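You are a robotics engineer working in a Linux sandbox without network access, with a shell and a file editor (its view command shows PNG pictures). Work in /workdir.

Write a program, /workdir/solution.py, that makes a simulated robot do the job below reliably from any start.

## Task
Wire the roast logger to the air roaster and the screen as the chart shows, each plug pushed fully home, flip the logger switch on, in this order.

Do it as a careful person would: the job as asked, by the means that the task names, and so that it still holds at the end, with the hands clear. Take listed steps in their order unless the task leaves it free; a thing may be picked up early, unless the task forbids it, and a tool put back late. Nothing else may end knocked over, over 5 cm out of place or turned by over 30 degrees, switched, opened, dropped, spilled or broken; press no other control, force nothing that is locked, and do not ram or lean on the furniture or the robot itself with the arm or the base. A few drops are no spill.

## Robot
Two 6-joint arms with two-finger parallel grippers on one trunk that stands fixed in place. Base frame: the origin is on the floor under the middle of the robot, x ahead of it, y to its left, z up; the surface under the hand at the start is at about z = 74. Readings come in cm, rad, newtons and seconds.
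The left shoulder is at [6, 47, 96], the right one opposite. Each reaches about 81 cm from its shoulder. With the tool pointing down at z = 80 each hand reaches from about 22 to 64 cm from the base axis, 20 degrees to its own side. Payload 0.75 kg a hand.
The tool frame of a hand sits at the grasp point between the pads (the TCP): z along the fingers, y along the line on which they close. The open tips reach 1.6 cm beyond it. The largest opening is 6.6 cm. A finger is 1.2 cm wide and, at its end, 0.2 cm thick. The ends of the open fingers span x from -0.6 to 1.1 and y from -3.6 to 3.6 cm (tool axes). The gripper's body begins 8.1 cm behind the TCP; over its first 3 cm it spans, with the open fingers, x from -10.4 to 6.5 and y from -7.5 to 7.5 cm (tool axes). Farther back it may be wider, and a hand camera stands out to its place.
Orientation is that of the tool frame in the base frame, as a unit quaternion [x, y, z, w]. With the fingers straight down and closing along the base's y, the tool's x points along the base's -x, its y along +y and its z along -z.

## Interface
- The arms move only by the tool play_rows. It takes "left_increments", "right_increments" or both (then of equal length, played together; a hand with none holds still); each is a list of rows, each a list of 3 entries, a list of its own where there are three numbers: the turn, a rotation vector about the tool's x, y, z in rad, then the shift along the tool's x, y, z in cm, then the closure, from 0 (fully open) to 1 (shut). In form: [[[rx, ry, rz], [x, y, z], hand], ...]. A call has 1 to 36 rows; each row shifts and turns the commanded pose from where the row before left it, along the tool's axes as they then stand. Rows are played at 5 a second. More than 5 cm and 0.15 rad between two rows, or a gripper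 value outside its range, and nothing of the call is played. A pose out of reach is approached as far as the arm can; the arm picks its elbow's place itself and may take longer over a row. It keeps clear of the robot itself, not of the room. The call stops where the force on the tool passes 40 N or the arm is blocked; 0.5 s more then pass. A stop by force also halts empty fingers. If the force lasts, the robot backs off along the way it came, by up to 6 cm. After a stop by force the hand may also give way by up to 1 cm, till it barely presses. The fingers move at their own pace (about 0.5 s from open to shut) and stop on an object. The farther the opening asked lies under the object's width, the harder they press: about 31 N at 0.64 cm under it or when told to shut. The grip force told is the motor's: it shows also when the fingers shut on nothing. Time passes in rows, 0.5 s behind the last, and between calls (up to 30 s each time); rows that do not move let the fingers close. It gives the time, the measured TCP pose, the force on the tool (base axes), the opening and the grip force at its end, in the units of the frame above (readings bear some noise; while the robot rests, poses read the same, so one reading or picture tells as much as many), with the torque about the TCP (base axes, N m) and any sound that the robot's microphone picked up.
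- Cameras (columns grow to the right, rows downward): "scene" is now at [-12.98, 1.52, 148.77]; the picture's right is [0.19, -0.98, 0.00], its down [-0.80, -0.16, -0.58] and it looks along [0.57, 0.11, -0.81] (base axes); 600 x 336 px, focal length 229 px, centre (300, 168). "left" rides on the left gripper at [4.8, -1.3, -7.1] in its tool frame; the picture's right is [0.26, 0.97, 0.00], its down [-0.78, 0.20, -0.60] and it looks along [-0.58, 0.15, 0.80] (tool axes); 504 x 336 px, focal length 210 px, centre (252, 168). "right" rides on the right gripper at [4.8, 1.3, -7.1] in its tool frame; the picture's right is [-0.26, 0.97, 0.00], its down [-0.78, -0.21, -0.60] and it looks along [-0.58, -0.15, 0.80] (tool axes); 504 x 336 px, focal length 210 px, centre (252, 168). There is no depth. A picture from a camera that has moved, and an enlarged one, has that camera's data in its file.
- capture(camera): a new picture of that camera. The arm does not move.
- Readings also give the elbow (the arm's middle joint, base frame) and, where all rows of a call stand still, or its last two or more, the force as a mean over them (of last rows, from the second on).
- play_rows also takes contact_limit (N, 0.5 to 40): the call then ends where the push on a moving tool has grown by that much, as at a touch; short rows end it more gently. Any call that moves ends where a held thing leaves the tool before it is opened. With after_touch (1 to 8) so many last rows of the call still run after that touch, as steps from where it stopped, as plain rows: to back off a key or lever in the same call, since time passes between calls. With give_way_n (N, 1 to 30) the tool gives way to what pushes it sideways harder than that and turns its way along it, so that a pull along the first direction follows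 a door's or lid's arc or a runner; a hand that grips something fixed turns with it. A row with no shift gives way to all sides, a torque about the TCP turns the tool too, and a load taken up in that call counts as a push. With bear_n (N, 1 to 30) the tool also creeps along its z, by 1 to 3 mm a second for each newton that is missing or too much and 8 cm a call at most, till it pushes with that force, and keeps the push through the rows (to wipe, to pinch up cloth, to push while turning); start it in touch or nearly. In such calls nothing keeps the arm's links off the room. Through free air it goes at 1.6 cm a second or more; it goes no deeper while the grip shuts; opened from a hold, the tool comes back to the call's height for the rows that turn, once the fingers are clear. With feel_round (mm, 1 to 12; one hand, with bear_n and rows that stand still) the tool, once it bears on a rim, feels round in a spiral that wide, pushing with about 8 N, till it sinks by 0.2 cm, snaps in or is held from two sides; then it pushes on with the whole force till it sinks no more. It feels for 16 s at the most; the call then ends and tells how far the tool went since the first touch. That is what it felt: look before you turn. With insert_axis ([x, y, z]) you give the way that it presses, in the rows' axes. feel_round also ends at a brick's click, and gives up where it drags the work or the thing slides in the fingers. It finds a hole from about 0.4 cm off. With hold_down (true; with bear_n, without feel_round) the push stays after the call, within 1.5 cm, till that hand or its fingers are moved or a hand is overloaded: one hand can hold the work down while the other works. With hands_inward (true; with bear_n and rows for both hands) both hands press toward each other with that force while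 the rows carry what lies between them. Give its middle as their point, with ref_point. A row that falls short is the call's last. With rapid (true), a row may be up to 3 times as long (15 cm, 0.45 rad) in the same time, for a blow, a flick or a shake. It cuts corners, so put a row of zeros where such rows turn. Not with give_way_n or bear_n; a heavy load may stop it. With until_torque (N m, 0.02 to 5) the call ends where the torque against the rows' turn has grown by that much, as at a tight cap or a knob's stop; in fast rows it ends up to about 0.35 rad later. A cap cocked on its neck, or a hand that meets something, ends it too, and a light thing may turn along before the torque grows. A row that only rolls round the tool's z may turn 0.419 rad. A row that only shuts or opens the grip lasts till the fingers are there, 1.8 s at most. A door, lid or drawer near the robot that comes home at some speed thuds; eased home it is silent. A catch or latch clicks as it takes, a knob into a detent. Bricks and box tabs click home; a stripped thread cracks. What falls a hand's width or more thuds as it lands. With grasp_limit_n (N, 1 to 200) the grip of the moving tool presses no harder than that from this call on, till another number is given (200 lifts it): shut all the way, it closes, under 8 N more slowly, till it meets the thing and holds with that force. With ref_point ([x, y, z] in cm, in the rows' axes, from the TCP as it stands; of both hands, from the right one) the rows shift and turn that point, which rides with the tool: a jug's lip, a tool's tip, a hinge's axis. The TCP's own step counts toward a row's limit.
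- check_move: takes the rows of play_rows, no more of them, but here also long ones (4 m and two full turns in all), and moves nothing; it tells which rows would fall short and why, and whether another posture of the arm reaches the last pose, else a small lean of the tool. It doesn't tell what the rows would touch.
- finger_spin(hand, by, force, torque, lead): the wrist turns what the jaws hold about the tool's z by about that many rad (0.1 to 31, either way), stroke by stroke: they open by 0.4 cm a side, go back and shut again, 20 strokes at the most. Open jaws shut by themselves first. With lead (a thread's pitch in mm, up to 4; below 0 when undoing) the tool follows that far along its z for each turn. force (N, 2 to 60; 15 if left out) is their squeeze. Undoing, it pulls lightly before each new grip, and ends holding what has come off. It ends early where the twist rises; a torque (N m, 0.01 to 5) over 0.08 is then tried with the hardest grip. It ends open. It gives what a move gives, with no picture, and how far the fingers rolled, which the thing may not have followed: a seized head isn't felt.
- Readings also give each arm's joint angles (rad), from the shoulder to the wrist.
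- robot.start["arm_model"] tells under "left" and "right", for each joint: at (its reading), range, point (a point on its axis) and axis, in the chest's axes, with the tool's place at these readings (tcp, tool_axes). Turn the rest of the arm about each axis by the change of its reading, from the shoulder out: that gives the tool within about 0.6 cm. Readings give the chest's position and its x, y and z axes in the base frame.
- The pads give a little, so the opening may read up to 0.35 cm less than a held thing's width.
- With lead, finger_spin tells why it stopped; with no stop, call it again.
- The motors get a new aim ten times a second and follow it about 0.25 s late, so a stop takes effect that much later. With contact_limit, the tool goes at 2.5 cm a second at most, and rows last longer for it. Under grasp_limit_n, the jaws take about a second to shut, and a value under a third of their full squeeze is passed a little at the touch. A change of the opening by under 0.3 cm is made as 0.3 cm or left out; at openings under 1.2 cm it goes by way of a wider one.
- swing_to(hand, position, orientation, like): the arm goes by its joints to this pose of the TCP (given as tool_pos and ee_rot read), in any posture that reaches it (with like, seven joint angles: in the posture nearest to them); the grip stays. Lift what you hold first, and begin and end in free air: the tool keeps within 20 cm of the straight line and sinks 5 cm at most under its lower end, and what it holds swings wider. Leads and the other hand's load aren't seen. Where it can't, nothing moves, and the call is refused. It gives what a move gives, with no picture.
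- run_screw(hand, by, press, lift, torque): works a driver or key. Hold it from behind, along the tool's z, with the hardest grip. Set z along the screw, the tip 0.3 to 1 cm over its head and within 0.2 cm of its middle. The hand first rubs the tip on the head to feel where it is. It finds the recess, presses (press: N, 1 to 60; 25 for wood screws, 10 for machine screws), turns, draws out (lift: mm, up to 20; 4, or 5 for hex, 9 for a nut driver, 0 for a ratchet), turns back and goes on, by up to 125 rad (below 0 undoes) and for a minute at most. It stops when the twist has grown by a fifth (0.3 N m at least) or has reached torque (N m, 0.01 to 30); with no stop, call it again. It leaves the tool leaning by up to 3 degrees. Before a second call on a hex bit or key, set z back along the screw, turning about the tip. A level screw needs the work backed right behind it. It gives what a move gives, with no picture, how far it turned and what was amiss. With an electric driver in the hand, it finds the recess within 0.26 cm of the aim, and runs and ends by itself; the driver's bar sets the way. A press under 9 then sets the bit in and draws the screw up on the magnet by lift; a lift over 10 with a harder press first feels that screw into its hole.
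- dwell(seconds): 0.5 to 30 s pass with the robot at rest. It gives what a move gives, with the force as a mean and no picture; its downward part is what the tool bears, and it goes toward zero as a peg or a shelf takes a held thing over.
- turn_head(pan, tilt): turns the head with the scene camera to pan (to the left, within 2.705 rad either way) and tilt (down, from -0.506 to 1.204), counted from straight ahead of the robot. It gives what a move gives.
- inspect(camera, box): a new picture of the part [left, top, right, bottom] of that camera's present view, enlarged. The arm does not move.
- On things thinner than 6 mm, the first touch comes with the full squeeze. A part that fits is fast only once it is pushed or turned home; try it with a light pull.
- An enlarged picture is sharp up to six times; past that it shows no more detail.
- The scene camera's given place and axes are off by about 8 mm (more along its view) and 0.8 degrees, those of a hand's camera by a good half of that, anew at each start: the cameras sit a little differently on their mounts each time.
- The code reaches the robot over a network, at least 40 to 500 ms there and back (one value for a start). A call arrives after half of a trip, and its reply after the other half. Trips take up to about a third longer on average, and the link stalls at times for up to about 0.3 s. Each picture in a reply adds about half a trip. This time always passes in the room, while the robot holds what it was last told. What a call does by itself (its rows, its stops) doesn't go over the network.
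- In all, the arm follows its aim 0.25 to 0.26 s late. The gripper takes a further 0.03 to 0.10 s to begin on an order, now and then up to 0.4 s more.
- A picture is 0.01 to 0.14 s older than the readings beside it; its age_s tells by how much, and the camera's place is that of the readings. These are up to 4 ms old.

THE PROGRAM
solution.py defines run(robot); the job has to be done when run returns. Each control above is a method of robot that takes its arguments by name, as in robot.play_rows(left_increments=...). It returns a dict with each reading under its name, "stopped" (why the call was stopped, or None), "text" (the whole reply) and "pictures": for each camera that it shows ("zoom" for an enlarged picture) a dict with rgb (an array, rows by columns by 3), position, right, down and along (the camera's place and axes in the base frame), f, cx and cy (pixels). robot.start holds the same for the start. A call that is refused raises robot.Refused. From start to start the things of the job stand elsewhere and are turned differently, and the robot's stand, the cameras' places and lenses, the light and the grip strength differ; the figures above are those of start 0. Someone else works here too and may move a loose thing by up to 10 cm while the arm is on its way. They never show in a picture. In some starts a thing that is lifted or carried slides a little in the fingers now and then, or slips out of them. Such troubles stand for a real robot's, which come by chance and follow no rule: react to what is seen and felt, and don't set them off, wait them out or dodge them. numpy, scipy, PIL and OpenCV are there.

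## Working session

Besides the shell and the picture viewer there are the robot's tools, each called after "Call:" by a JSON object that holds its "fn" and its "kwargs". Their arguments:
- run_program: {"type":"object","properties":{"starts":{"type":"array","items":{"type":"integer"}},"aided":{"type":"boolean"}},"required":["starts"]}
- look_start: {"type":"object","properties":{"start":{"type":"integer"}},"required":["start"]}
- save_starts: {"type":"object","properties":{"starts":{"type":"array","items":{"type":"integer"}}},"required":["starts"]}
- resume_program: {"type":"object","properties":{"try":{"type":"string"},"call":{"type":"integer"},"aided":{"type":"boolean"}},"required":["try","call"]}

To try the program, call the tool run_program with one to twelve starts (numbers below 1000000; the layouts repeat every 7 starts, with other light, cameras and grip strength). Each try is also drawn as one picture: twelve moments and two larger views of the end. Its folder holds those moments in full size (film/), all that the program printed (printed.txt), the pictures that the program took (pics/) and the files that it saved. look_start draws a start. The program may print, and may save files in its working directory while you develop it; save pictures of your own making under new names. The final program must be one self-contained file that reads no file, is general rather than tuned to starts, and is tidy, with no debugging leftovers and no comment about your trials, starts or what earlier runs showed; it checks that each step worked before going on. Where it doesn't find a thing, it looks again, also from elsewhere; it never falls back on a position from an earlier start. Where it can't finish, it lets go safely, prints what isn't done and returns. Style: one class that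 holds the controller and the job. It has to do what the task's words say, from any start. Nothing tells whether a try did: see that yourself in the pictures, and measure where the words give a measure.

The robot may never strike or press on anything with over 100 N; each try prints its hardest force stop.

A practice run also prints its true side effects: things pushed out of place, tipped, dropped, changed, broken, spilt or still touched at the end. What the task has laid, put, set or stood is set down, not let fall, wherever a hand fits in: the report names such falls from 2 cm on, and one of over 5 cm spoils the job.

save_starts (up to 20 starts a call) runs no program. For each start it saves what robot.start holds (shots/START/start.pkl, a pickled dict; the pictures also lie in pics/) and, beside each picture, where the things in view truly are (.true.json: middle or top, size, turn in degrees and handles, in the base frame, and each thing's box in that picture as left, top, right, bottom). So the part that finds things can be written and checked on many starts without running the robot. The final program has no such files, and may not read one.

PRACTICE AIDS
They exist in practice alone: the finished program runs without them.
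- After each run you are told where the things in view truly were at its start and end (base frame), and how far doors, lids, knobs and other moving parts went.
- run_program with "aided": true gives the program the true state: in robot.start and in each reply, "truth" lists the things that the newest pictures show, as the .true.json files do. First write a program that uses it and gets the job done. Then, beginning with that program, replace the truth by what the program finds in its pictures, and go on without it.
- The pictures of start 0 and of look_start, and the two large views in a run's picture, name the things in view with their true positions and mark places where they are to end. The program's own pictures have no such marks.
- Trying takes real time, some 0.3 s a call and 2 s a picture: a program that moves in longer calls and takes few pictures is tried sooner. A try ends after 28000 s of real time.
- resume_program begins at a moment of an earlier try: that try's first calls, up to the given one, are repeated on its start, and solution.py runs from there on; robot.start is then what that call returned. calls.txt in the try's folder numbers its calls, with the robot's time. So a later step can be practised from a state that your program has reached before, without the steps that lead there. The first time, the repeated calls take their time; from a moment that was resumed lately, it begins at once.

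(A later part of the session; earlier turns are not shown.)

```bash
cd /workdir; ls; wc -l src/*; cat build.sh; cat src/a_head.py
```

```text
__pycache__
base.py
build.sh
dev.py
dims.pkl
dims.py
facestudy.py
facestudy2.py
finger.py
job.py
kin.py
lg.sh
mkstate.py
mont.py
pics
replay.py
runs
shots
solution.py
src
start0
state.py
study.pkl
study3.py
study4.py
t1.py
t2.py
t3.py
t4.py
t5.py
t6.py
t7.py
t8.py
v
vis.py
vw.py
x_a.py
x_cls.py
x_ins.py
x_job.py
x_plugs.py
x_survey.py
  376 src/a_head.py
  229 src/b_arm.py
  410 src/c_survey.py
  131 src/d_plugs.py
  146 src/e_take.py
  105 src/f_insert.py
   43 src/g_switch.py
  118 src/h_job.py
    3 src/y_note.py
 1561 total
#!/bin/bash
# usage: build.sh files...
cd /workdir; cat src/[a-y]_*.py > job.py; cat job.py dev.py "$@" > solution.py; python3 -m py_compile solution.py
"""Wire the roast logger to the roaster and the screen as the chart shows, then switch it on.

Lengths are in cm and angles in rad. A pose is a 4x4 matrix. The frames of a device's front and of
a plug both have x along the way the plug goes in, y to the left and z up.
"""
from functools import cache
from itertools import product
from types import SimpleNamespace as Record

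import cv2
import numpy as np
from scipy import ndimage
from scipy.optimize import linear_sum_assignment
from scipy.spatial.transform import Rotation
from scipy.stats import theilslopes

HANDS = ("left", "right")
SIDE = {"left": 1.0, "right": -1.0}
JOINTS = [0, 1, 3, 4, 5, 6]
TABLE_Z = 74.0
FULL_OPENING = 6.6
LEAN = np.radians(24)
FINGERTIP = (0.256, 0.0, 1.6)  # the middle of the fingers' ends, in the tool frame

# The equipment: sockets stand in a row, each under its label.
SOCKET_HEIGHT = 4.0
CASE_HEIGHT = 10.0
ROCKER_HEIGHT = 8.9
SOCKET_PITCH = 5.0
LABEL_RISE = 2.2
HOLES = {"pair": [(0.56, 0.27), (-0.56, 0.31)], "jack": [(0.0, 0.25)], "net": [(0.0, None)]}
LEADS = {"green": "pair", "yellow": "pair", "red": "pair", "black": "jack", "blue": "net"}
# A plug's frame lies in the middle of its body's front. Behind the body comes a black sleeve.
PLUGS = {"pair": Record(body=(3.13, 2.46, 1.28), nose=(1.5, 1.55, 0.45), gloss=[0.05]),
         "jack": Record(body=(2.92, 1.36, 1.36), nose=(1.4, 0.35, 0.35), gloss=[0.28, 0.05]),
         "net": Record(body=(2.74, 1.58, 1.38), nose=(1.25, 1.2, 0.85), gloss=[0.05])}
ROUNDING = 0.2
CORD_LENGTH = 45.0
SLEEVE = Record(length=1.25, wide=0.407, narrow=0.26)
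HUES = {"red": 3, "yellow": 27, "green": 60, "blue": 108}
FRONT_SCALE = 40  # pixels per cm in straightened pictures of a front


class Trouble(Exception):
    """A step did not work."""


# ---------------------------------------------------------------------------------- geometry

def pose(position=(0, 0, 0), turn=(0, 0, 0)):
    """Pose from a position and a rotation vector."""
    matrix = np.eye(4)
    matrix[:3, :3] = cv2.Rodrigues(np.array(turn, float))[0]
    matrix[:3, 3] = position
    return matrix


def level(position, yaw=0.0):
    return pose(position, (0, 0, yaw))


def inverse(matrix):
    return np.linalg.inv(matrix)


def place(matrix, points):
    return np.asarray(points, float) @ matrix[:3, :3].T + matrix[:3, 3]


def turn_of(matrix):
    return Rotation.from_matrix(matrix[:3, :3]).as_rotvec()


def yaw_of(matrix):
    return np.arctan2(matrix[1, 0], matrix[0, 0])


def wrap(angle):
    return (angle + np.pi) % (2 * np.pi) - np.pi


def shifted(matrix, shift):
    return pose(shift) @ matrix


def pointing(position, yaw=0.0, lean=0.0):
    """Tool pose with the fingers down, leaning forward by lean in the direction yaw."""
    return level(position, yaw) @ pose(turn=(0, np.pi - lean, 0))


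def fuse(mean, cov, residual, active=None, rounds=4):
    """Robust iterated Kalman update; residual(x) is in units of its own standard deviation."""
    x = mean.copy()
    for k in range(rounds):
        r = residual(x)
        slope = np.zeros((len(r), len(x)))
        for i in range(len(x)) if active is None else active:
            probe = x.copy()
            probe[i] += 1e-5
            slope[:, i] = (residual(probe) - r) / 1e-5
        spread = 1 + (r / 2) ** 2 if k else np.ones(len(r))
        gain = np.linalg.solve(slope @ cov @ slope.T + np.diag(spread), slope @ cov).T
        x = mean + gain @ (slope @ (x - mean) - r)
    after = cov - gain @ slope @ cov
    return x, (after + after.T) / 2


# ---------------------------------------------------------------------------------- pictures

def project(view, points, camera=None):
    """Pixel coordinates of points; pixel centres lie at whole numbers."""
    camera = view.camera if camera is None else camera
    local = (np.asarray(points, float) - camera[:3, 3]) @ camera[:3, :3]
    return local[..., :2] / np.maximum(local[..., 2:], 0.3) * view.f + view.centre


def on_plane(view, pixel, plane):
    """Where a pixel's ray meets the z = 0 plane of a pose."""
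    camera = inverse(plane) @ view.camera
    ray = camera[:3, :3] @ np.append((np.asarray(pixel) - view.centre) / view.f, 1)
    return place(plane, camera[:3, 3] - ray * camera[2, 3] / ray[2])


def straighten(view, image, corner, across, down, size, scale, border=cv2.BORDER_REPLICATE):
    """Resample a picture on a plane: size in cm from the corner, scale in pixels per cm."""
    across, down = np.asarray(across) / scale, np.asarray(down) / scale
    first = np.asarray(corner) + (across + down) / 2 - view.camera[:3, 3]
    lens = np.array([[view.f, 0, view.centre[0]], [0, view.f, view.centre[1]], [0, 0, 1]])
    warp = lens @ view.camera[:3, :3].T @ np.column_stack([across, down, first])
    shape = int(round(size[0] * scale)), int(round(size[1] * scale))
    return cv2.warpPerspective(image, warp, shape, borderMode=border,
                               flags=cv2.INTER_LINEAR | cv2.WARP_INVERSE_MAP)


def front_picture(view, image, front, left, top, size, scale=FRONT_SCALE):
    """A device's front as seen square on, from the corner (left, top) of its own frame."""
    return straighten(view, image, place(front, (0, left, top)), -front[:3, 1], -front[:3, 2], size, scale)


def blur(image, sigma):
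    return cv2.GaussianBlur(image.astype(np.float32), (0, 0), sigma)


def disc(diameter):
    size = int(diameter) // 2 * 2 + 1
    return cv2.getStructuringElement(cv2.MORPH_ELLIPSE, (size, size))


def opened(mask, diameter):
    return cv2.morphologyEx(mask.astype(np.uint8), cv2.MORPH_OPEN, disc(diameter))


def blobs(mask, least=1):
    """Connected parts of a mask, the largest first."""
    count, labels, stats, centres = cv2.connectedComponentsWithStats(mask.astype(np.uint8))
    found = [Record(mask=labels == i, box=stats[i, :4], area=stats[i, 4], centre=centres[i])
             for i in range(1, count) if stats[i, 4] >= least]
    return sorted(found, key=lambda blob: -blob.area)


def peak(scores):
    """Column, row and height of the highest score, to a fraction of a pixel."""
    row, column = np.unravel_index(scores.argmax(), scores.shape)
    if not (0 < column < scores.shape[1] - 1 and 0 < row < scores.shape[0] - 1):
        return column, row, -1.0
    (a, b, c), (d, _, e) = scores[row, column - 1:column + 2], scores[row - 1:row + 2, column]
    return column + (a - c) / (2 * (a - 2 * b + c) - 1e-9), row + (d - e) / (2 * (d - 2 * b + e) - 1e-9), b


def similarity(image, template):
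    return cv2.matchTemplate(image.astype(np.float32), template.astype(np.float32), cv2.TM_CCOEFF_NORMED)


def whiteness(rgb):
    return rgb.min(axis=2).astype(np.float32)


def hsv(rgb):
    hue, saturation, value = np.moveaxis(cv2.cvtColor(rgb, cv2.COLOR_RGB2HSV).astype(np.float32), 2, 0)
    return hue, saturation / 255, value


def colour_masks(rgb):
    """For each lead's colour, a mask of the pixels that show it."""
    hue, saturation, value = hsv(rgb)
    wooden = (np.abs(hue - 17) < 7) & (saturation > 0.3) & (value > 0.6 * np.percentile(value, 80))
    wood_hue, wood_value = (np.median(channel[wooden]) if wooden.any() else 0 for channel in (hue, value))
    masks = {"black": (value < 0.33 * wood_value) | ((value < 0.7 * wood_value) & (saturation < 0.4))}
    for colour, width, least in (("red", 6, 0.5), ("yellow", 6, 0.5), ("green", 20, 0.3), ("blue", 14, 0.35)):
        masks[colour] = (np.abs((hue - HUES[colour] + 90) % 180 - 90) <= width) & (saturation > least) & (value > 70)
    masks["yellow"] &= hue >= wood_hue + 3.5
    return masks


def other_cords(view, colour):
    """Mask of the coloured cords and plugs that may hide a plug of this colour."""
    return np.any([opened(mask, 2) for shade, mask in view.masks.items() if shade not in (colour, "black")], axis=0)


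def socket_template(holes, dark, size, scale):
    """Drawing of some holes, given as (offset to the left, radius); on a dark front they have a rim."""
    width, height = int(size[0] * scale), int(size[1] * scale)
    across, down = np.meshgrid((np.arange(4 * width) - 2 * width + 0.5) / (4 * scale),
                               (np.arange(4 * height) - 2 * height + 0.5) / (4 * scale))
    outside = np.min([np.hypot(across + left, down) - radius if radius else
                      np.maximum(np.abs(across) - 0.64, np.abs(down) - 0.475) for left, radius in holes], axis=0)
    drawing = np.select([outside < 0, outside < 0.06], [0.0, 1.0], 0.15 if dark else 1.0)
    return cv2.resize(drawing.astype(np.float32), (width, height), interpolation=cv2.INTER_AREA)


def word_shape(ink):
    """A word cut out and scaled to a common size, with its ratio of width to height."""
    mask = ink > 0.5 * np.percentile(ink, 99.5)
    rows, columns = np.nonzero(mask.any(axis=1))[0], np.nonzero(mask.any(axis=0))[0]
    cut = ink[rows[0]:rows[-1] + 1, columns[0]:columns[-1] + 1]
    picture = blur(cv2.resize(cut, (96, 24), interpolation=cv2.INTER_AREA), 1.0)
    return Record(picture=picture, ratio=cut.shape[1] / cut.shape[0])


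def word_likeness(a, b):
    return float(similarity(a.picture, b.picture)[0, 0]) - 0.5 * abs(np.log(a.ratio / b.ratio))


def find_edges(image, points, normals, reach, least):
    """For each point, the step up in the image along its normal: the pixel, and whether there is one."""
    steps = np.arange(-reach - 2, reach + 2.01, 0.25)
    path = points[:, None] + steps[None, :, None] * normals[:, None]
    profile = ndimage.map_coordinates(image, [path[..., 1], path[..., 0]], order=1, mode="nearest")
    rise = 4 * ndimage.gaussian_filter1d(profile, 4, axis=1, order=1, mode="nearest")
    best = (rise * np.exp(-0.5 * (steps / reach) ** 2)).argmax(axis=1)
    inside = ((points > 2) & (points < np.array(image.shape[::-1]) - 3)).all(axis=1)
    return points + steps[best, None] * normals, inside & (rise[np.arange(len(best)), best] > least)


def centre_edges(rgb, points, normals):
    """Move points that lie near edges to where the colour is half way from one side's to the other's."""
    steps = np.arange(-2.5, 2.51, 0.25)
    for _ in range(2):
        path = (points[:, None] + steps[None, :, None] * normals[:, None]).astype(np.float32)
        profile = cv2.remap(rgb.astype(np.float32), path[..., 0], path[..., 1], cv2.INTER_LINEAR)
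        change = profile[:, -4:].mean(axis=1) - profile[:, :4].mean(axis=1)
        rise = np.clip(np.einsum("nkc,nc->nk", np.gradient(profile, axis=1), change), 0, None) ** 2 + 1e-6
        points = points + np.clip(rise @ steps / rise.sum(axis=1), -1, 1)[:, None] * normals
    return points


def finger_outline(side, opening):
    """Corners of a finger's outline in the tool frame: front edge, tip, rear edge."""
    corners = np.array([[-1.171, 0.222, -1.4], [-0.235, 0, 1.6], [0.748, 0, 1.6],
                        [0.748, 0.154, 1.6], [1.174, 0.954, -0.4]])
    return (corners + (0, opening / 2, 0)) * (1, side, 1)


def finger_hull(side, opening):
    """Points in the tool frame that span a finger."""
    corners = [(x, y, 1.6) for x in (-0.235, 0.748) for y in (0, 0.154)]
    corners += [(x, y, -5.4) for x in (-2.42, 2.24) for y in (0.5, 3.0)]
    return (np.array(corners) + (0, opening / 2, 0)) * (1, side, 1)


def gripper_hull():
    """Points in the tool frame that span the half open fingers, their rail, the bracket and the camera."""
    rest = [(x, side * y, z) for side in (-1, 1)
            for x, y, z in ((-2.5, 7.5, -8.1), (3.0, 7.5, -8.1), (-10.4, 2.0, -10.6), (6.5, 3.5, -7.1))]
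    return np.vstack([finger_hull(-1, 3.5), finger_hull(1, 3.5), rest])


def paint_hull(mask, pixels, value=1):
    corners = cv2.convexHull(np.clip(pixels, -3000, 3000).astype(np.float32))
    cv2.fillConvexPoly(mask, np.round(corners * 16).astype(np.int32), value, shift=4)


def covers(corners, pixels):
    """Which pixels lie within the hull of some corners."""
    hull = cv2.convexHull(corners.astype(np.float32))
    return np.array([cv2.pointPolygonTest(hull, (float(u), float(v)), False) >= 0 for u, v in pixels])


def tint(rgb, colour):
    """A picture in which a plug of this colour is higher than the wood, by about 0.4."""
    red, green, blue = np.moveaxis(blur(rgb, 0.6), 2, 0)
    if colour == "black":
        return -0.5 * np.log(red + 10)
    more, less, whole = {"green": (green, red, green + red), "blue": (blue, red, blue + red),
                         "red": (red, green, green + red), "yellow": (green, blue, red)}[colour]
    return (more - less) / (whole + 20)


def box_corners(first, size):
    """Corners of a box that lies round the x axis, from first on."""
    return np.array(list(product((0, 1), (-0.5, 0.5), (-0.5, 0.5)))) * size + (first, 0, 0)


def cone_points(first, last, first_radius, last_radius):
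    turns = np.linspace(0, 2 * np.pi, 12, endpoint=False)
    return np.array([(x, radius * np.cos(turn), radius * np.sin(turn))
                     for x, radius in ((first, first_radius), (last, last_radius)) for turn in turns])


def plug_parts(shape):
    """Points that span a plug's body, its sleeve and the beginning of its cord."""
    rear = -shape.body[0]
    return (box_corners(rear, shape.body), cone_points(rear, rear - SLEEVE.length, SLEEVE.wide, SLEEVE.narrow),
            cone_points(rear, rear - 4, SLEEVE.wide + 0.08, 0.5))


def grazing(eye, point, along, radius, gloss):
    """The two normals at which a round edge ends in the sight of an eye; a glossy one ends earlier,
    where it begins to mirror what lies behind it."""
    sight = (eye - point) - along * ((eye - point) @ along)
    distance = np.linalg.norm(sight)
    facing = min(1.0, (radius + gloss * np.linalg.norm(eye - point)) / distance)
    return [(facing * sight + side * np.sqrt(1 - facing ** 2) * np.cross(along, sight)) / distance for side in (-1, 1)]


def plug_outline(shape, eye, gloss):
    """Points on the outline of a plug as seen from an eye, each with its edge's direction, its normal
    and whether it lies on the sleeve."""
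    samples = []
    middle, inner = np.array([-shape.body[0] / 2, 0, 0]), np.array(shape.body) / 2 - ROUNDING
    for signs in product((-1, 0, 1), repeat=3):
        if signs.count(0) == 1:
            along, centre = np.eye(3)[signs.index(0)], middle + inner * signs
            for normal in grazing(eye, centre, along, ROUNDING, gloss):
                if (normal * signs >= 0).all():
                    half = inner @ along
                    samples += [(centre + t * along + ROUNDING * normal, along, normal, (0, 0, 0))
                                for t in np.linspace(-half, half, int(12 * half))]
    for t in np.linspace(0.15, 0.85, 5):
        along, centre = np.eye(3)[0], np.array([-shape.body[0] - t * SLEEVE.length, 0, 0])
        radius = SLEEVE.wide + t * (SLEEVE.narrow - SLEEVE.wide)
        samples += [(centre + radius * normal, along, normal, (1, 1, 1)) for normal in grazing(eye, centre, along, radius, 0)]
    points, along, normals, sleeve = np.array(samples).transpose(1, 0, 2)
    return points, along, normals, sleeve[:, 0] > 0


def shape_of(thing):
    return PLUGS[LEADS[thing.colour]]


def middle_of(plug):
    return place(plug.pose, (-shape_of(plug).body[0] / 2, 0, 0))


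def apart(plug, other):
    return np.linalg.norm(middle_of(plug) - middle_of(other))


def flat(matrix):
    return level(matrix[:3, 3], yaw_of(matrix))


def grip_on(plug, lean, turn=0.0):
    """The tool's pose in the frame of a plug that it holds by the sides, its fingertips just off the table."""
    length, _, height = shape_of(plug).body
    return pointing((0.3 * np.cos(turn) - length / 2, 0, 0.35 - height / 2), turn, lean) @ inverse(pose(FINGERTIP))


def cord_between(first, second):
    """Points in plan along a slack cord and the plugs at its ends."""
    fronts, tails = (np.array([place(end, (x, 0, 0))[:2] for end in (first, second)]) for x in (0, -4.3))
    span = np.linalg.norm(tails[0] - tails[1])
    slack = 0.14 * np.sqrt(max(0.0, CORD_LENGTH ** 2 - span ** 2))
    bends = tails + slack * (tails - fronts) + 0.27 * span / CORD_LENGTH * (tails[::-1] - tails)
    t = np.linspace(0, 1, 40)[:, None]
    cord = (1 - t) ** 3 * tails[0] + 3 * t * (1 - t) * ((1 - t) * bends[0] + t * bends[1]) + t ** 3 * tails[1]
    return np.vstack([cord, (fronts + tails) / 2])


def distinct(plugs):
    """The best of each group of sightings of one plug, in the order of their scores."""
    kept = []
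    for plug in sorted(plugs, key=lambda plug: -plug.score):
        if all(apart(plug, other) > 1.3 for other in kept):
            kept.append(plug)
    return kept
```

```bash
cd /workdir; cat src/b_arm.py src/c_survey.py
```

```text
class Wiring:
    """The controller and the job."""

    def __init__(self, robot):
        self.robot = robot
        self.now = robot.start
        self.model = {hand: self.arm_model(hand) for hand in HANDS}
        self.lens = {name: (picture["f"], picture["rgb"].shape[1::-1])
                     for name, picture in robot.start["pictures"].items()}
        self.mount = {hand: inverse(self.read_pose(hand)) @ self.camera_of(robot.start["pictures"][hand])
                      for hand in HANDS}
        self.aim = {hand: self.read_pose(hand) for hand in HANDS}
        self.closure = {hand: 0.0 for hand in HANDS}
        self.parked = set()
        self.heard = ""
        self.held = None
        self.switched_on = False
        self.scene_camera = None
        self.scene_error = np.eye(4)
        self.fronts = []
        self.sockets = []

        # What is learnt from the pictures: for each arm the errors of its joints and of its camera's
        # mount, then the table's height, then for each front its x, y, yaw and its labels' offset.
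        arm = [0.02, 0.02, 0.02, 0.05, 0.045, 0.05, 0.35, 0.35, 0.65, 0.007, 0.007, 0.007]
        self.belief = np.r_[np.zeros(24), TABLE_Z]
        self.doubt = np.diag(np.r_[arm, arm, 0.3] ** 2)

    def ask(self, control, **arguments):
        """Call one of the robot's controls, and keep what it heard meanwhile."""
        reply = getattr(self.robot, control)(**arguments)
        self.heard += reply.get("heard", "")
        return reply

    # ------------------------------------------------------------------------------ kinematics

    def arm_model(self, hand):
        given = self.now["arm_model"][hand]
        chest = np.array(self.now["chest position"])
        axes = np.array(given["axis"])[JOINTS]
        tool = pose(given["tcp"] + chest, Rotation.from_matrix(np.transpose(given["tool_axes"])).as_rotvec())
        return Record(at=np.array(given["at"])[JOINTS], limits=np.array(given["range"])[JOINTS], tool=tool,
                      axes=axes / np.linalg.norm(axes, axis=1)[:, None],
                      points=np.array(given["point"])[JOINTS] + chest)

    def forward(self, hand, joints):
        """The tool's pose at these joint angles, and its Jacobian."""
        model = self.model[hand]
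        chain, axes, points = np.eye(4), [], []
        for axis, point, angle in zip(model.axes, model.points, joints - model.at):
            axes.append(chain[:3, :3] @ axis)
            points.append(place(chain, point))
            link = pose(turn=axis * angle)
            link[:3, 3] = point - link[:3, :3] @ point
            chain = chain @ link
        tool = chain @ model.tool
        return tool, np.vstack([np.cross(axes, tool[:3, 3] - points).T, np.transpose(axes)])

    def solve(self, hand, goal):
        """Joint angles that put the tool at a pose with the elbow up, or None."""
        reach = goal[:2, 3] - self.model[hand].points[0, :2]
        bearing = -SIDE[hand] * np.arctan2(reach[1], reach[0])
        spin = wrap(bearing + SIDE[hand] * np.arctan2(-goal[0, 1], goal[1, 1]))
        joints = np.array([bearing, 0.5, 1.6, 0.0, 0.9, spin])
        weight = np.array([1, 1, 1, 20, 20, 20])
        for _ in range(40):
            tool, jacobian = self.forward(hand, joints)
            miss = weight * np.r_[goal[:3, 3] - tool[:3, 3], turn_of(goal @ inverse(tool))]
            if np.linalg.norm(miss) < 0.003:
                return joints
            slope = weight[:, None] * jacobian
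            step = np.linalg.solve(slope.T @ slope + 0.05 * np.eye(6), slope.T @ miss)
            joints = joints + step / max(1, np.abs(step).max() / 0.35)
        return None

    def ease(self, hand, goal):
        """How far the arm stays from its limits and from a straight elbow or wrist; below 0 is too near."""
        joints = self.solve(hand, goal)
        if joints is None:
            return -1.0
        joints = joints - self.errors(hand)[:6]
        limits = self.model[hand].limits
        room = np.minimum(joints - limits[:, 0], limits[:, 1] - joints).min()
        return min(room - 0.03, joints[2] - 0.42, joints[4] - 0.2)

    def errors(self, hand, belief=None):
        first = 12 * HANDS.index(hand)
        return (self.belief if belief is None else belief)[first:first + 12]

    def bend(self, hand, joints, offsets):
        """What takes the tool's pose as read to its true pose."""
        return self.forward(hand, joints + offsets)[0] @ inverse(self.forward(hand, joints)[0])

    def joints(self, hand):
        return np.array(self.now[hand + "_joint angles"])[JOINTS]

    def read_pose(self, hand):
        return pose(self.now[hand + "_tool_pos"], Rotation.from_quat(self.now[hand + "_ee_rot"]).as_rotvec())

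    def tool(self, hand):
        return self.bend(hand, self.joints(hand), self.errors(hand)[:6]) @ self.read_pose(hand)

    def as_read(self, hand, goal):
        """What the readings show when the tool is truly at this pose."""
        joints = self.solve(hand, goal)
        if joints is None:
            raise Trouble(f"the {hand} hand cannot reach {goal[:3, 3].round(1)}")
        return self.bend(hand, joints, -self.errors(hand)[:6]) @ goal

    @property
    def table(self):
        return self.belief[24]

    # ------------------------------------------------------------------------------ motion

    def rows_to(self, hand, start, goal, stride):
        turn = turn_of(inverse(start) @ goal)
        shift = goal[:3, 3] - start[:3, 3]
        count = int(max(1, np.ceil(np.linalg.norm(shift) / stride), np.ceil(np.linalg.norm(turn) / 0.12)))
        rows = []
        for k in range(count):
            axes = (start @ pose(turn=turn * k / count))[:3, :3]
            rows.append([(turn / count).tolist(), (axes.T @ shift / count).tolist(), self.closure[hand]])
        return rows

    def command(self, hand, aims, stride=3.5):
        """Play straight lines through poses given as the readings count them; tell if all were played."""
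        rows, start = [], self.aim[hand]
        for aim in aims:
            rows += self.rows_to(hand, start, aim, stride)
            start = aim
        rows += [[[0, 0, 0], [0, 0, 0], self.closure[hand]]] * 3
        self.parked.discard(hand)
        for first in range(0, len(rows), 36):
            self.now = self.ask("play_rows", **{hand + "_increments": rows[first:first + 36]})
            if self.now["stopped"]:
                self.aim[hand] = self.read_pose(hand)
                return False
        self.aim[hand] = start
        return True

    def travel(self, hand, *goals, stride=3.5):
        """Move through free air by way of true poses."""
        aims = [self.as_read(hand, goal) for goal in goals]
        for _ in range(2):
            if not self.command(hand, aims, stride):
                self.check_hold()
                raise Trouble(f"the {hand} hand was stopped: {self.now['stopped']}")
            miss = inverse(self.aim[hand]) @ self.read_pose(hand)
            if np.linalg.norm(miss[:3, 3]) < 2.5 and np.linalg.norm(turn_of(miss)) < 0.12:
                return
            self.note("short", miss=miss[:3, 3], r=turn_of(miss))
            self.aim[hand], aims = self.read_pose(hand), aims[-1:]
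        raise Trouble(f"the {hand} hand did not get where it was sent")

    def nudge(self, hand, change, stride=1.0):
        """Move the tool from where it is by a change of pose given in the base frame."""
        here = self.tool(hand)
        start, goal = self.as_read(hand, here), self.as_read(hand, change @ here)
        aim = pose(turn=turn_of(goal @ inverse(start))) @ self.aim[hand]
        aim[:3, 3] = self.aim[hand][:3, 3] + goal[:3, 3] - start[:3, 3]
        return self.command(hand, [aim], stride)

    def bear(self, hand, direction, force, **options):
        """Creep along a direction of the base frame till the tool pushes with a force."""
        axis = self.tool(hand)[:3, :3].T @ direction
        rows = [[[0, 0, 0], [0, 0, 0], self.closure[hand]]] * 10
        self.now = self.ask("play_rows", bear_n=force, insert_axis=axis.tolist(), **{hand + "_increments": rows}, **options)
        self.aim[hand] = self.read_pose(hand)

    def set_opening(self, hand, opening):
        self.closure[hand] = float(1 - opening / FULL_OPENING)
        self.command(hand, [])
        return self.now[hand + "_width"]

    def park(self, hand):
        """Take a hand up and out to its own side, clear of the work and of the head's view."""
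        if hand in self.parked:
            return
        here = self.tool(hand)[:3, 3]
        way = []
        if here[2] < self.table + 18:
            way.append(pointing((min(here[0], 38), here[1], self.table + 20), 0, 0.15))
        self.travel(hand, *way, pointing((28, 44 * SIDE[hand], self.table + 30)), stride=4.5)
        self.parked.add(hand)

    # ------------------------------------------------------------------------------ cameras

    @staticmethod
    def camera_of(picture):
        axes = np.column_stack([picture["right"], picture["down"], picture["along"]])
        return pose(picture["position"], Rotation.from_matrix(axes).as_rotvec())

    def true_camera(self, view, belief=None, play=0.0):
        """A hand camera's true pose, under a belief and with some play in the joints."""
        errors = self.errors(view.name, belief)
        bend = self.bend(view.name, view.joints, errors[:6] + play)
        return bend @ view.given @ pose(errors[6:9], errors[9:])

    def camera_in_tool(self, hand, belief=None):
        errors = self.errors(hand, belief)
        return self.mount[hand] @ pose(errors[6:9], errors[9:])

    def look(self, name, target=None, zoom=1.0):
        """Take a picture, enlarged about a point of the room if one is given."""
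        if target is None:
            picture = self.ask("capture", camera=name)["pictures"][name]
        else:
            f, size = self.lens[name]
            camera = self.scene_camera if name == "scene" else self.tool(name) @ self.camera_in_tool(name)
            half = np.round(np.array(size) / (2 * zoom))
            middle = project(Record(camera=camera, f=f, centre=np.array(size) / 2), target)
            middle = np.clip(np.round(middle), half, size - half)
            box = [int(v) for v in np.r_[middle - half, middle + half]]
            picture = self.ask("inspect", camera=name, box=box)["pictures"]["zoom"]
        view = Record(name=name, rgb=np.ascontiguousarray(picture["rgb"], np.uint8), f=picture["f"],
                      centre=np.array([picture["cx"], picture["cy"]]) - 0.5, given=self.camera_of(picture))
        view.hidden = np.zeros(view.rgb.shape[:2], np.uint8)
        view.masks = colour_masks(view.rgb)
        if name == "scene":
            view.camera = self.scene_camera = self.scene_error @ view.given
        else:
            view.joints, view.opening = self.joints(name), self.now[name + "_width"]
            view.camera = self.true_camera(view)
            for side in (-1, 1):
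                paint_hull(view.hidden, project(view, finger_hull(side, view.opening), self.camera_in_tool(name)))
        return view

    # ------------------------------------------------------------------------------ the devices

    def find_device_edges(self, view):
        """The lines along which large things meet the table on the robot's side."""
        near, left, scale = 24.0, 52.0, 4
        plan = straighten(view, view.rgb, (near, left, self.table), (0, -1, 0), (1, 0, 0), (2 * left, 46), scale)
        _, saturation, value = hsv(plan)
        wood = np.median(saturation[:20 * scale]), np.median(value[:20 * scale])
        edges = []
        for dark, mask in ((False, (saturation < 0.6 * wood[0]) & (value > 0.7 * wood[1])),
                           (True, value < 0.5 * wood[1])):
            for blob in blobs(opened(mask, 3 * scale), 50 * scale ** 2):
                columns = np.nonzero(blob.mask.any(axis=0))[0]
                rows = blob.mask[:, columns].argmax(axis=0)
                on_line = max((np.abs(rows - slope * columns - offset) < 0.5 * scale
                               for slope in np.arange(-0.4, 0.41, 0.04)
                               for offset in np.percentile(rows - slope * columns, [10])), key=np.sum)
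                if on_line.sum() < 7 * scale or not 0 < np.median(rows[on_line]) < 40 * scale:
                    continue
                slope, offset = np.polyfit(columns[on_line], rows[on_line], 1)
                first, last = columns[np.abs(rows - slope * columns - offset) < 2.5 * scale][[0, -1]]
                middle = (first + last) / 2
                position = near + (slope * middle + offset) / scale, left - middle / scale, self.table + SOCKET_HEIGHT
                edges.append(Record(pose=level(position, np.arctan(slope)), width=(last - first) / scale, dark=dark))
        return edges

    def read_front(self, edge):
        """Find the sockets and labels on a front; None if it has no sockets."""
        view = self.look("scene", place(edge.pose, (0, 0, 2)), 6)
        grey, scale = whiteness(view.rgb), 20
        half = edge.width / 2 + 3
        image = front_picture(view, grey, edge.pose, half, 2.5, (2 * half, 5), scale)
        kinds = list(HOLES)
        scores = np.array([similarity(image, blur(socket_template(HOLES[kind], edge.dark, (3.2, 1.8), scale), 1.0))
                           for kind in kinds])
        scores[:, cv2.dilate(image, disc(scale))[18:-17, 32:-31] - cv2.erode(image, disc(scale))[18:-17, 32:-31] < 30] = 0
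        best, found = scores.max(axis=0), []
        while best.max() > 0.55:
            row, column = np.unravel_index(best.argmax(), best.shape)
            kind = scores[:, row, column].argmax()
            u, v, _ = peak(np.where(np.abs(np.arange(best.shape[1]) - column) < 5, scores[kind], 0))
            if not found or abs(1.6 - v / scale - found[0][2]) < 0.6:
                found.append((kinds[kind], half - 1.6 - u / scale, 1.6 - v / scale))
            best[:, max(0, column - 3 * scale):column + 3 * scale] = 0
        if not found:
            return None
        found.sort(key=lambda socket: -socket[1])
        pixels = project(view, place(edge.pose, [(0, y, z) for _, y, z in found]))
        lefts = SOCKET_PITCH * ((len(found) - 1) / 2 - np.arange(len(found)))
        if np.abs(np.diff([y for _, y, _ in found]) + SOCKET_PITCH).max(initial=0) > 0.5:
            return None
        return Record(view=view, dark=edge.dark, kinds=[kind for kind, _, _ in found], lefts=lefts,
                      pixels=pixels, foot=self.trace_foot(view, edge))

    def trace_foot(self, view, edge):
        """Two pixels, left and right, on the line where a front meets the wood."""
        line = [(0, y, -SOCKET_HEIGHT) for y in np.linspace(0.33, -0.33, 25) * edge.width]
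        warmth = view.rgb[..., 0].astype(np.float32) - view.rgb[..., 2]
        pixels, _ = find_edges(warmth, project(view, place(edge.pose, line)), np.tile([0.0, 1.0], (25, 1)), 14, 0)
        slope, offset = theilslopes(pixels[:, 1], pixels[:, 0], method="joint")[:2]
< truncated lines 290-382 >
...)
            for blob in blobs(tint & (saturation > (0.4 if hue < 40 else 0.2)), 30):
                left, _, width, height = blob.box
                if width > max(20, 2.5 * height) and paper[blob.mask].mean() > 0.3:
                    rows, columns = np.nonzero(blob.mask)
                    line = np.polyfit(columns, rows, 1)
                    ends = np.array([[u, np.polyval(line, u)] for u in (left, left + width - 1)])
                    found.append((colour, ends))
        for _, ends in found:
            length = np.linalg.norm(ends[1] - ends[0])
            lines = {colour: other for colour, other in found
                     if (np.abs(other - ends) < (0.3 * length, 1.5 * length)).all()}
            if len(lines) == len(HUES):
                return lines
        return {}

    def read_chart_rows(self, view):
        """The two words that the chart joins by each lead; empty if it cannot be read."""
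        lines = self.find_chart_lines(view.rgb)
        if not lines:
            return {}
        order = sorted(lines, key=lambda colour: lines[colour][:, 1].mean())
        heights = np.array([lines[colour][:, 1].mean() for colour in order])
        steps = np.r_[0, np.cumsum(np.round(np.diff(heights) / np.diff(heights).min()))]
        corners = np.array([[(u, 150 + 70 * step) for u in (220, 470)] for step in steps], np.float32)
        warp, _ = cv2.findHomography(np.concatenate([lines[colour] for colour in order]), corners.reshape(-1, 2))
        sheet = cv2.warpPerspective(view.rgb.max(axis=2), warp, (690, 560), flags=cv2.INTER_CUBIC)
        ink = np.clip(cv2.dilate(blur(sheet, 2), disc(41)) - sheet, 0, None)
        rows = {colour: int(150 + 70 * step) for colour, step in zip(order, steps)}
        free = [150 + 70 * step for step in range(-1, 5) if step not in steps]
        rows["black"] = max(free, key=lambda row: np.percentile(ink[row - 5:row + 6, 250:440].max(axis=0), 10))
        bold = cv2.morphologyEx(ink, cv2.MORPH_OPEN, np.ones((4, 4))) > 0.4 * np.percentile(ink, 99)
        ink = ink * cv2.dilate(bold.astype(np.uint8), disc(7))
        return {colour: [word_shape(ink[row - 8:row + 24, left:left + 172]) for left in (35, 483)]
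                for colour, row in rows.items()}

    def read_chart(self):
        """Give each socket the colour of the lead that the chart shows in it."""
        depth = np.mean([front.pose[0, 3] for front in self.fronts]) + 25
        for left, zoom in ((0, 2.2), (35, 2.2), (-35, 2.2), (0, 3.5), (20, 3.5), (-20, 3.5)):
            view = self.look("scene", (depth, left, self.table + 18), zoom)
            lines = self.find_chart_lines(view.rgb)
            if not lines:
                continue
            ends = np.concatenate(list(lines.values()))
            middle = on_plane(view, (ends.min(axis=0) + ends.max(axis=0)) / 2, pose((depth, 0, 0), (0, np.pi / 2, 0)))
            rows = self.read_chart_rows(self.look("scene", middle, min(6, zoom * 145 / np.ptp(ends[:, 0]))))
            words = [(colour, word) for colour, pair in rows.items() for word in pair]
            if not words:
                continue
            likeness = np.array([[word_likeness(word, socket.word) if socket.kind == LEADS[colour] else -9
                                  for socket in self.sockets] for colour, word in words])
            picked = linear_sum_assignment(-likeness)
            self.note("chart", likeness=likeness, words=words)
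            if likeness[picked].min() > 0.4:
                for i, j in zip(*picked):
                    self.sockets[j].colour = words[i][0]
                return
        raise Trouble("the chart could not be read")

    # ------------------------------------------------------------------------------ calibration

    def calibrate_mount(self, hand):
        """Learn how the camera sits on the hand from the outline of the open fingers."""
        views = []
        for y in (30, 22):
            self.travel(hand, pointing((33, y * SIDE[hand], self.table + 16)))
            views.append(self.look(hand, place(self.tool(hand), (0, 0, 0.6)), 1.7))
        view = views[-1]
        bright = np.max([straighten(other, other.rgb.max(axis=2), *self.pixel_plane(view, other))
                         for other in views], axis=0).astype(np.float32)
        outlines = [finger_outline(side, view.opening) for side in (-1, 1)]
        active = 12 * HANDS.index(hand) + np.arange(6, 12)

        def seen(belief, outline):
            return project(view, outline, self.camera_in_tool(hand, belief))

        light = np.clip((bright - 65) / 25, -1, 1)
        reach, tips = int(view.f / 6), []
        for outline in outlines:
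            corners = seen(self.belief, outline)
            drawing = np.ones(bright.shape, np.float32)
            cv2.fillPoly(drawing, [np.round(corners).astype(np.int32)], -1)
            u, v = np.round(corners[2]).astype(int)
            template = drawing[v - 20:v + 50, u - 35:u + 35]
            area = np.pad(light, reach)[v - 20:v + 50 + 2 * reach, u - 35:u + 35 + 2 * reach]
            tips.append(corners[2] + peak(similarity(area, template))[:2] - reach)
        belief, _ = fuse(self.belief, self.doubt,
                         lambda x: (seen(x, [outline[2] for outline in outlines]) - tips).ravel(), active)

        def samples(belief):
            points, normals = [], []
            for side, outline in zip((-1, 1), outlines):
                corners = seen(belief, outline)
                for k, count in ((0, 12), (1, 5), (3, 10)):
                    along = corners[k + 1] - corners[k]
                    points += [corners[k] + t * along for t in np.linspace(0.15, 0.85, count)]
                    normals += [side * np.array([along[1], -along[0]]) / np.linalg.norm(along)] * count
            return np.array(points), np.array(normals)

        for reach in (10, 6, 3, 2):
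            points, normals = samples(belief)
            edges, found = find_edges(bright, points, normals, reach, 4)

            def residual(x):
                return ((samples(x)[0] - edges) * normals).sum(axis=1)[found] / 0.8

            belief, doubt = fuse(self.belief, self.doubt, residual, active)
        self.note("mount", hand=hand, good=(np.abs(residual(belief)) < 1).sum(), errors=self.errors(hand, belief))
        if (np.abs(residual(belief)) < 1).sum() < 0.7 * len(points):
            return False
        self.belief, self.doubt = belief, doubt
        return True

    @staticmethod
    def pixel_plane(view, other):
        """Arguments by which straighten() lays another enlargement by the same camera over a view."""
        corner = place(other.camera, np.append(-0.5 - view.centre, view.f))
        return corner, other.camera[:3, 0], other.camera[:3, 1], view.rgb.shape[1::-1], 1

    def mark_points(self, front, marks, belief):
        rise = belief[front.first + 3]
        return np.array([(0, mark.y, mark.z + rise * mark.label) for mark in marks])

    def search_front(self, view, front, wide):
        """Where the front seems to be in a hand camera's picture, found from all its marks together."""
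        scale, start = (8, self.front_pose(front)) if wide else (20, self.front_pose(front))
        reach = 5.5 if wide else 1.0
        half = front.lefts[0] + 3
        sign = 1 if front.dark else -1

        def ink(image):
            size = disc(0.8 * scale)
            raised = cv2.morphologyEx(sign * image, cv2.MORPH_TOPHAT, size)
            return blur(raised, 0.15 * scale if wide else 0.08 * scale)

        template = ink(front_picture(front.view, whiteness(front.view.rgb), front.pose, half, 3.1, (2 * half, 4.2), scale))
        grey = blur(whiteness(view.rgb), max(0.5, 0.4 * view.f / 18 / scale))
        free = 1 - cv2.dilate(view.hidden, disc(9)).astype(np.float32)
        free[[0, -1]] = free[:, [0, -1]] = 0
        pivot = on_plane(view, np.array(view.rgb.shape[1::-1]) / 2, start @ pose(turn=(0, np.pi / 2, 0)))
        ray = (pivot - view.camera[:3, 3]) / np.linalg.norm(pivot - view.camera[:3, 3])
        guesses = product(np.arange(-6, 6.1, 1.0), np.radians([-6, -3, 0, 3, 6]), np.radians([-5, 0, 5]))
        best = (-np.inf, start)
        for depth, roll, yaw in guesses if wide else [(0, 0, 0)]:
            guess = pose(pivot + depth * ray, (roll, 0, yaw)) @ pose(-pivot) @ start
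            window = guess, half + reach, 3.1 + reach, (2 * (half + reach), 4.2 + 2 * reach), scale
            shown = front_picture(view, free, *window)
            seen = ink(front_picture(view, grey, *window)) * shown
            match = cv2.matchTemplate(seen, template, cv2.TM_CCORR)
            power = (cv2.matchTemplate(seen ** 2, np.ones_like(template), cv2.TM_CCORR) + 10 * scale ** 2)
            share = cv2.matchTemplate(shown, template ** 2, cv2.TM_CCORR) + 0.15 * (template ** 2).sum()
            u, v, score = peak(match / np.sqrt(power * share))
            if score > best[0]:
                best = score, guess @ pose((0, reach - u / scale, reach - v / scale))
        return best[1]

    def match_marks(self, view, front, guess, reach):
        """The marks that are found near where a guess of the front's pose puts them, and their pixels."""
        distance = np.linalg.norm(view.camera[:3, 3] - guess[:3, 3])
        grey = blur(whiteness(view.rgb), max(0.4, 0.3 * view.f / min(distance, 16) / FRONT_SCALE))
        limit = np.array(view.rgb.shape[1::-1]) - 1
        margin = int(reach * FRONT_SCALE)
        marks, pixels = [], []
        for mark in front.marks:
            height, width = np.array(mark.template.shape) / FRONT_SCALE
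            rim = [(0, mark.y + a * width * 0.4, mark.z + b * height * 0.4) for a in (-1, 0, 1) for b in (-1, 0, 1)]
            rim = np.round(project(view, place(guess, rim))).astype(int)
            if (rim < 0).any() or (rim > limit).any() or view.hidden[rim[:, 1], rim[:, 0]].any():
                continue
            edge = margin / FRONT_SCALE
            area = front_picture(view, grey, guess, mark.y + width / 2 + edge, mark.z + height / 2 + edge,
                                 (width + 2 * edge, height + 2 * edge))
            u, v, score = peak(similarity(area, mark.template))
            if score > 0.6:
                marks.append(mark)
                pixels.append(project(view, place(guess, (0, mark.y + edge - u / FRONT_SCALE,
                                                          mark.z + edge - v / FRONT_SCALE))))
        return marks, np.array(pixels)

    def register(self, view, front, wide=False, learn=True, least=3):
        """Set a hand camera's true pose by the marks on a front, and learn from it; tell if it worked."""
        known = len(self.belief)
        play = np.array([0.0008, 0.0008, 0.0008, 0.002, 0.002, 0.002]) * (1 if learn else 4)
        mean, cov = np.r_[self.belief, np.zeros(6)], np.pad(self.doubt, (0, 6))
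        cov[known:, known:] = np.diag(play ** 2)
        active = np.r_[12 * HANDS.index(view.name) + np.arange(12), 24, front.first + np.arange(4), known + np.arange(6)]
        start, guess = view.camera, self.search_front(view, front, wide)
        for reach in (0.45, 0.3, 0.15) if wide else (0.25, 0.12):
            marks, pixels = self.match_marks(view, front, guess, reach)
            if len(marks) < least:
                view.camera = start
                return False
            distance = np.linalg.norm(place(guess, self.mark_points(front, marks, mean)) - view.camera[:3, 3], axis=1)
            spread = np.array([0.03 if mark.label else 0.012 for mark in marks]) * view.f / distance

            def residual(x):
                points = place(self.front_pose(front, x), self.mark_points(front, marks, x))
                seen = project(view, points, self.true_camera(view, x, x[known:]))
                return ((seen - pixels) / spread[:, None]).ravel()

            x, after = fuse(mean, cov, residual, active)
            view.camera = self.true_camera(view, x, x[known:])
            guess = self.front_pose(front, x)
        good = (np.abs(residual(x)).reshape(-1, 2).max(axis=1) < 2.5).sum()
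        surprise = (x - mean) @ np.linalg.solve(cov, x - mean)
        self.note("register", view=view, pixels=pixels, good=good, surprise=surprise, play=x[known:] / play)
        if good < max(least, 0.7 * len(marks)) or surprise > 45:
            view.camera = start
            return False
        if learn:
            self.belief, self.doubt = x[:known], after[:known, :known]
        else:
            view.camera = self.front_pose(front) @ inverse(guess) @ view.camera
        return True

    def calibrate_arm(self, hand):
        """Learn an arm's joint errors and the places of the fronts from views of the sockets."""
        if not (self.calibrate_mount(hand) or self.calibrate_mount(hand)):
            raise Trouble(f"the {hand} camera does not show the fingers")
        near = [socket for socket in self.sockets
                if self.ease(hand, self.socket_pose(socket) @ pointing((-4, 0, 1), 0, LEAN)) > 0]
        rich = max(self.fronts, key=lambda front: sum(socket.front is front for socket in near))
        middle = np.mean([socket.left for socket in near if socket.front is rich])
        for back, left in ((13, 0), (11, 3), (15, -3), (10, 0)):
            spot = self.front_pose(rich) @ pose((0, middle + left, 0))
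            self.travel(hand, spot @ pointing((-back, 0, 6), 0, LEAN))
            if self.register(self.look(hand, place(spot, (0, 0, 1)), 1.6), rich, wide=True, least=7):
                break
        else:
            raise Trouble(f"the {hand} camera does not show the sockets")
        stances = [((-7, 0, 7), 0.0, 0.2), ((-8, 2, 2.5), -0.3, 0.5), ((-8, -2, 3.5), 0.3, 0.42)]
        for front in sorted(self.fronts, key=lambda front: front is not rich):
            lefts = [socket.left for socket in near if socket.front is front]
            seen = 0
            for k, left in enumerate(np.linspace(lefts[0], lefts[-1], 3) if lefts else []):
                spot = self.front_pose(front) @ pose((0, left, 0))
                for position, yaw, lean in stances[k:] + stances[:k]:
                    if self.ease(hand, spot @ pointing(position, yaw, lean)) > 0:
                        break
                self.travel(hand, spot @ pointing(position, yaw, lean))
                view = self.look(hand, place(spot, (0, 0, 1)), 2.2)
                seen += self.register(view, front) or self.register(view, front, wide=True)
            if lefts and not seen:
                raise Trouble(f"the {hand} camera does not show all the sockets")
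        self.park(hand)

    def survey(self):
        for hand in HANDS:
            self.park(hand)
        self.find_devices()
        self.read_chart()
        for hand in HANDS:
            self.calibrate_arm(hand)
        for front in self.fronts:
            front.pose = self.front_pose(front)
        self.fit_scene_camera(self.fronts, False)
```

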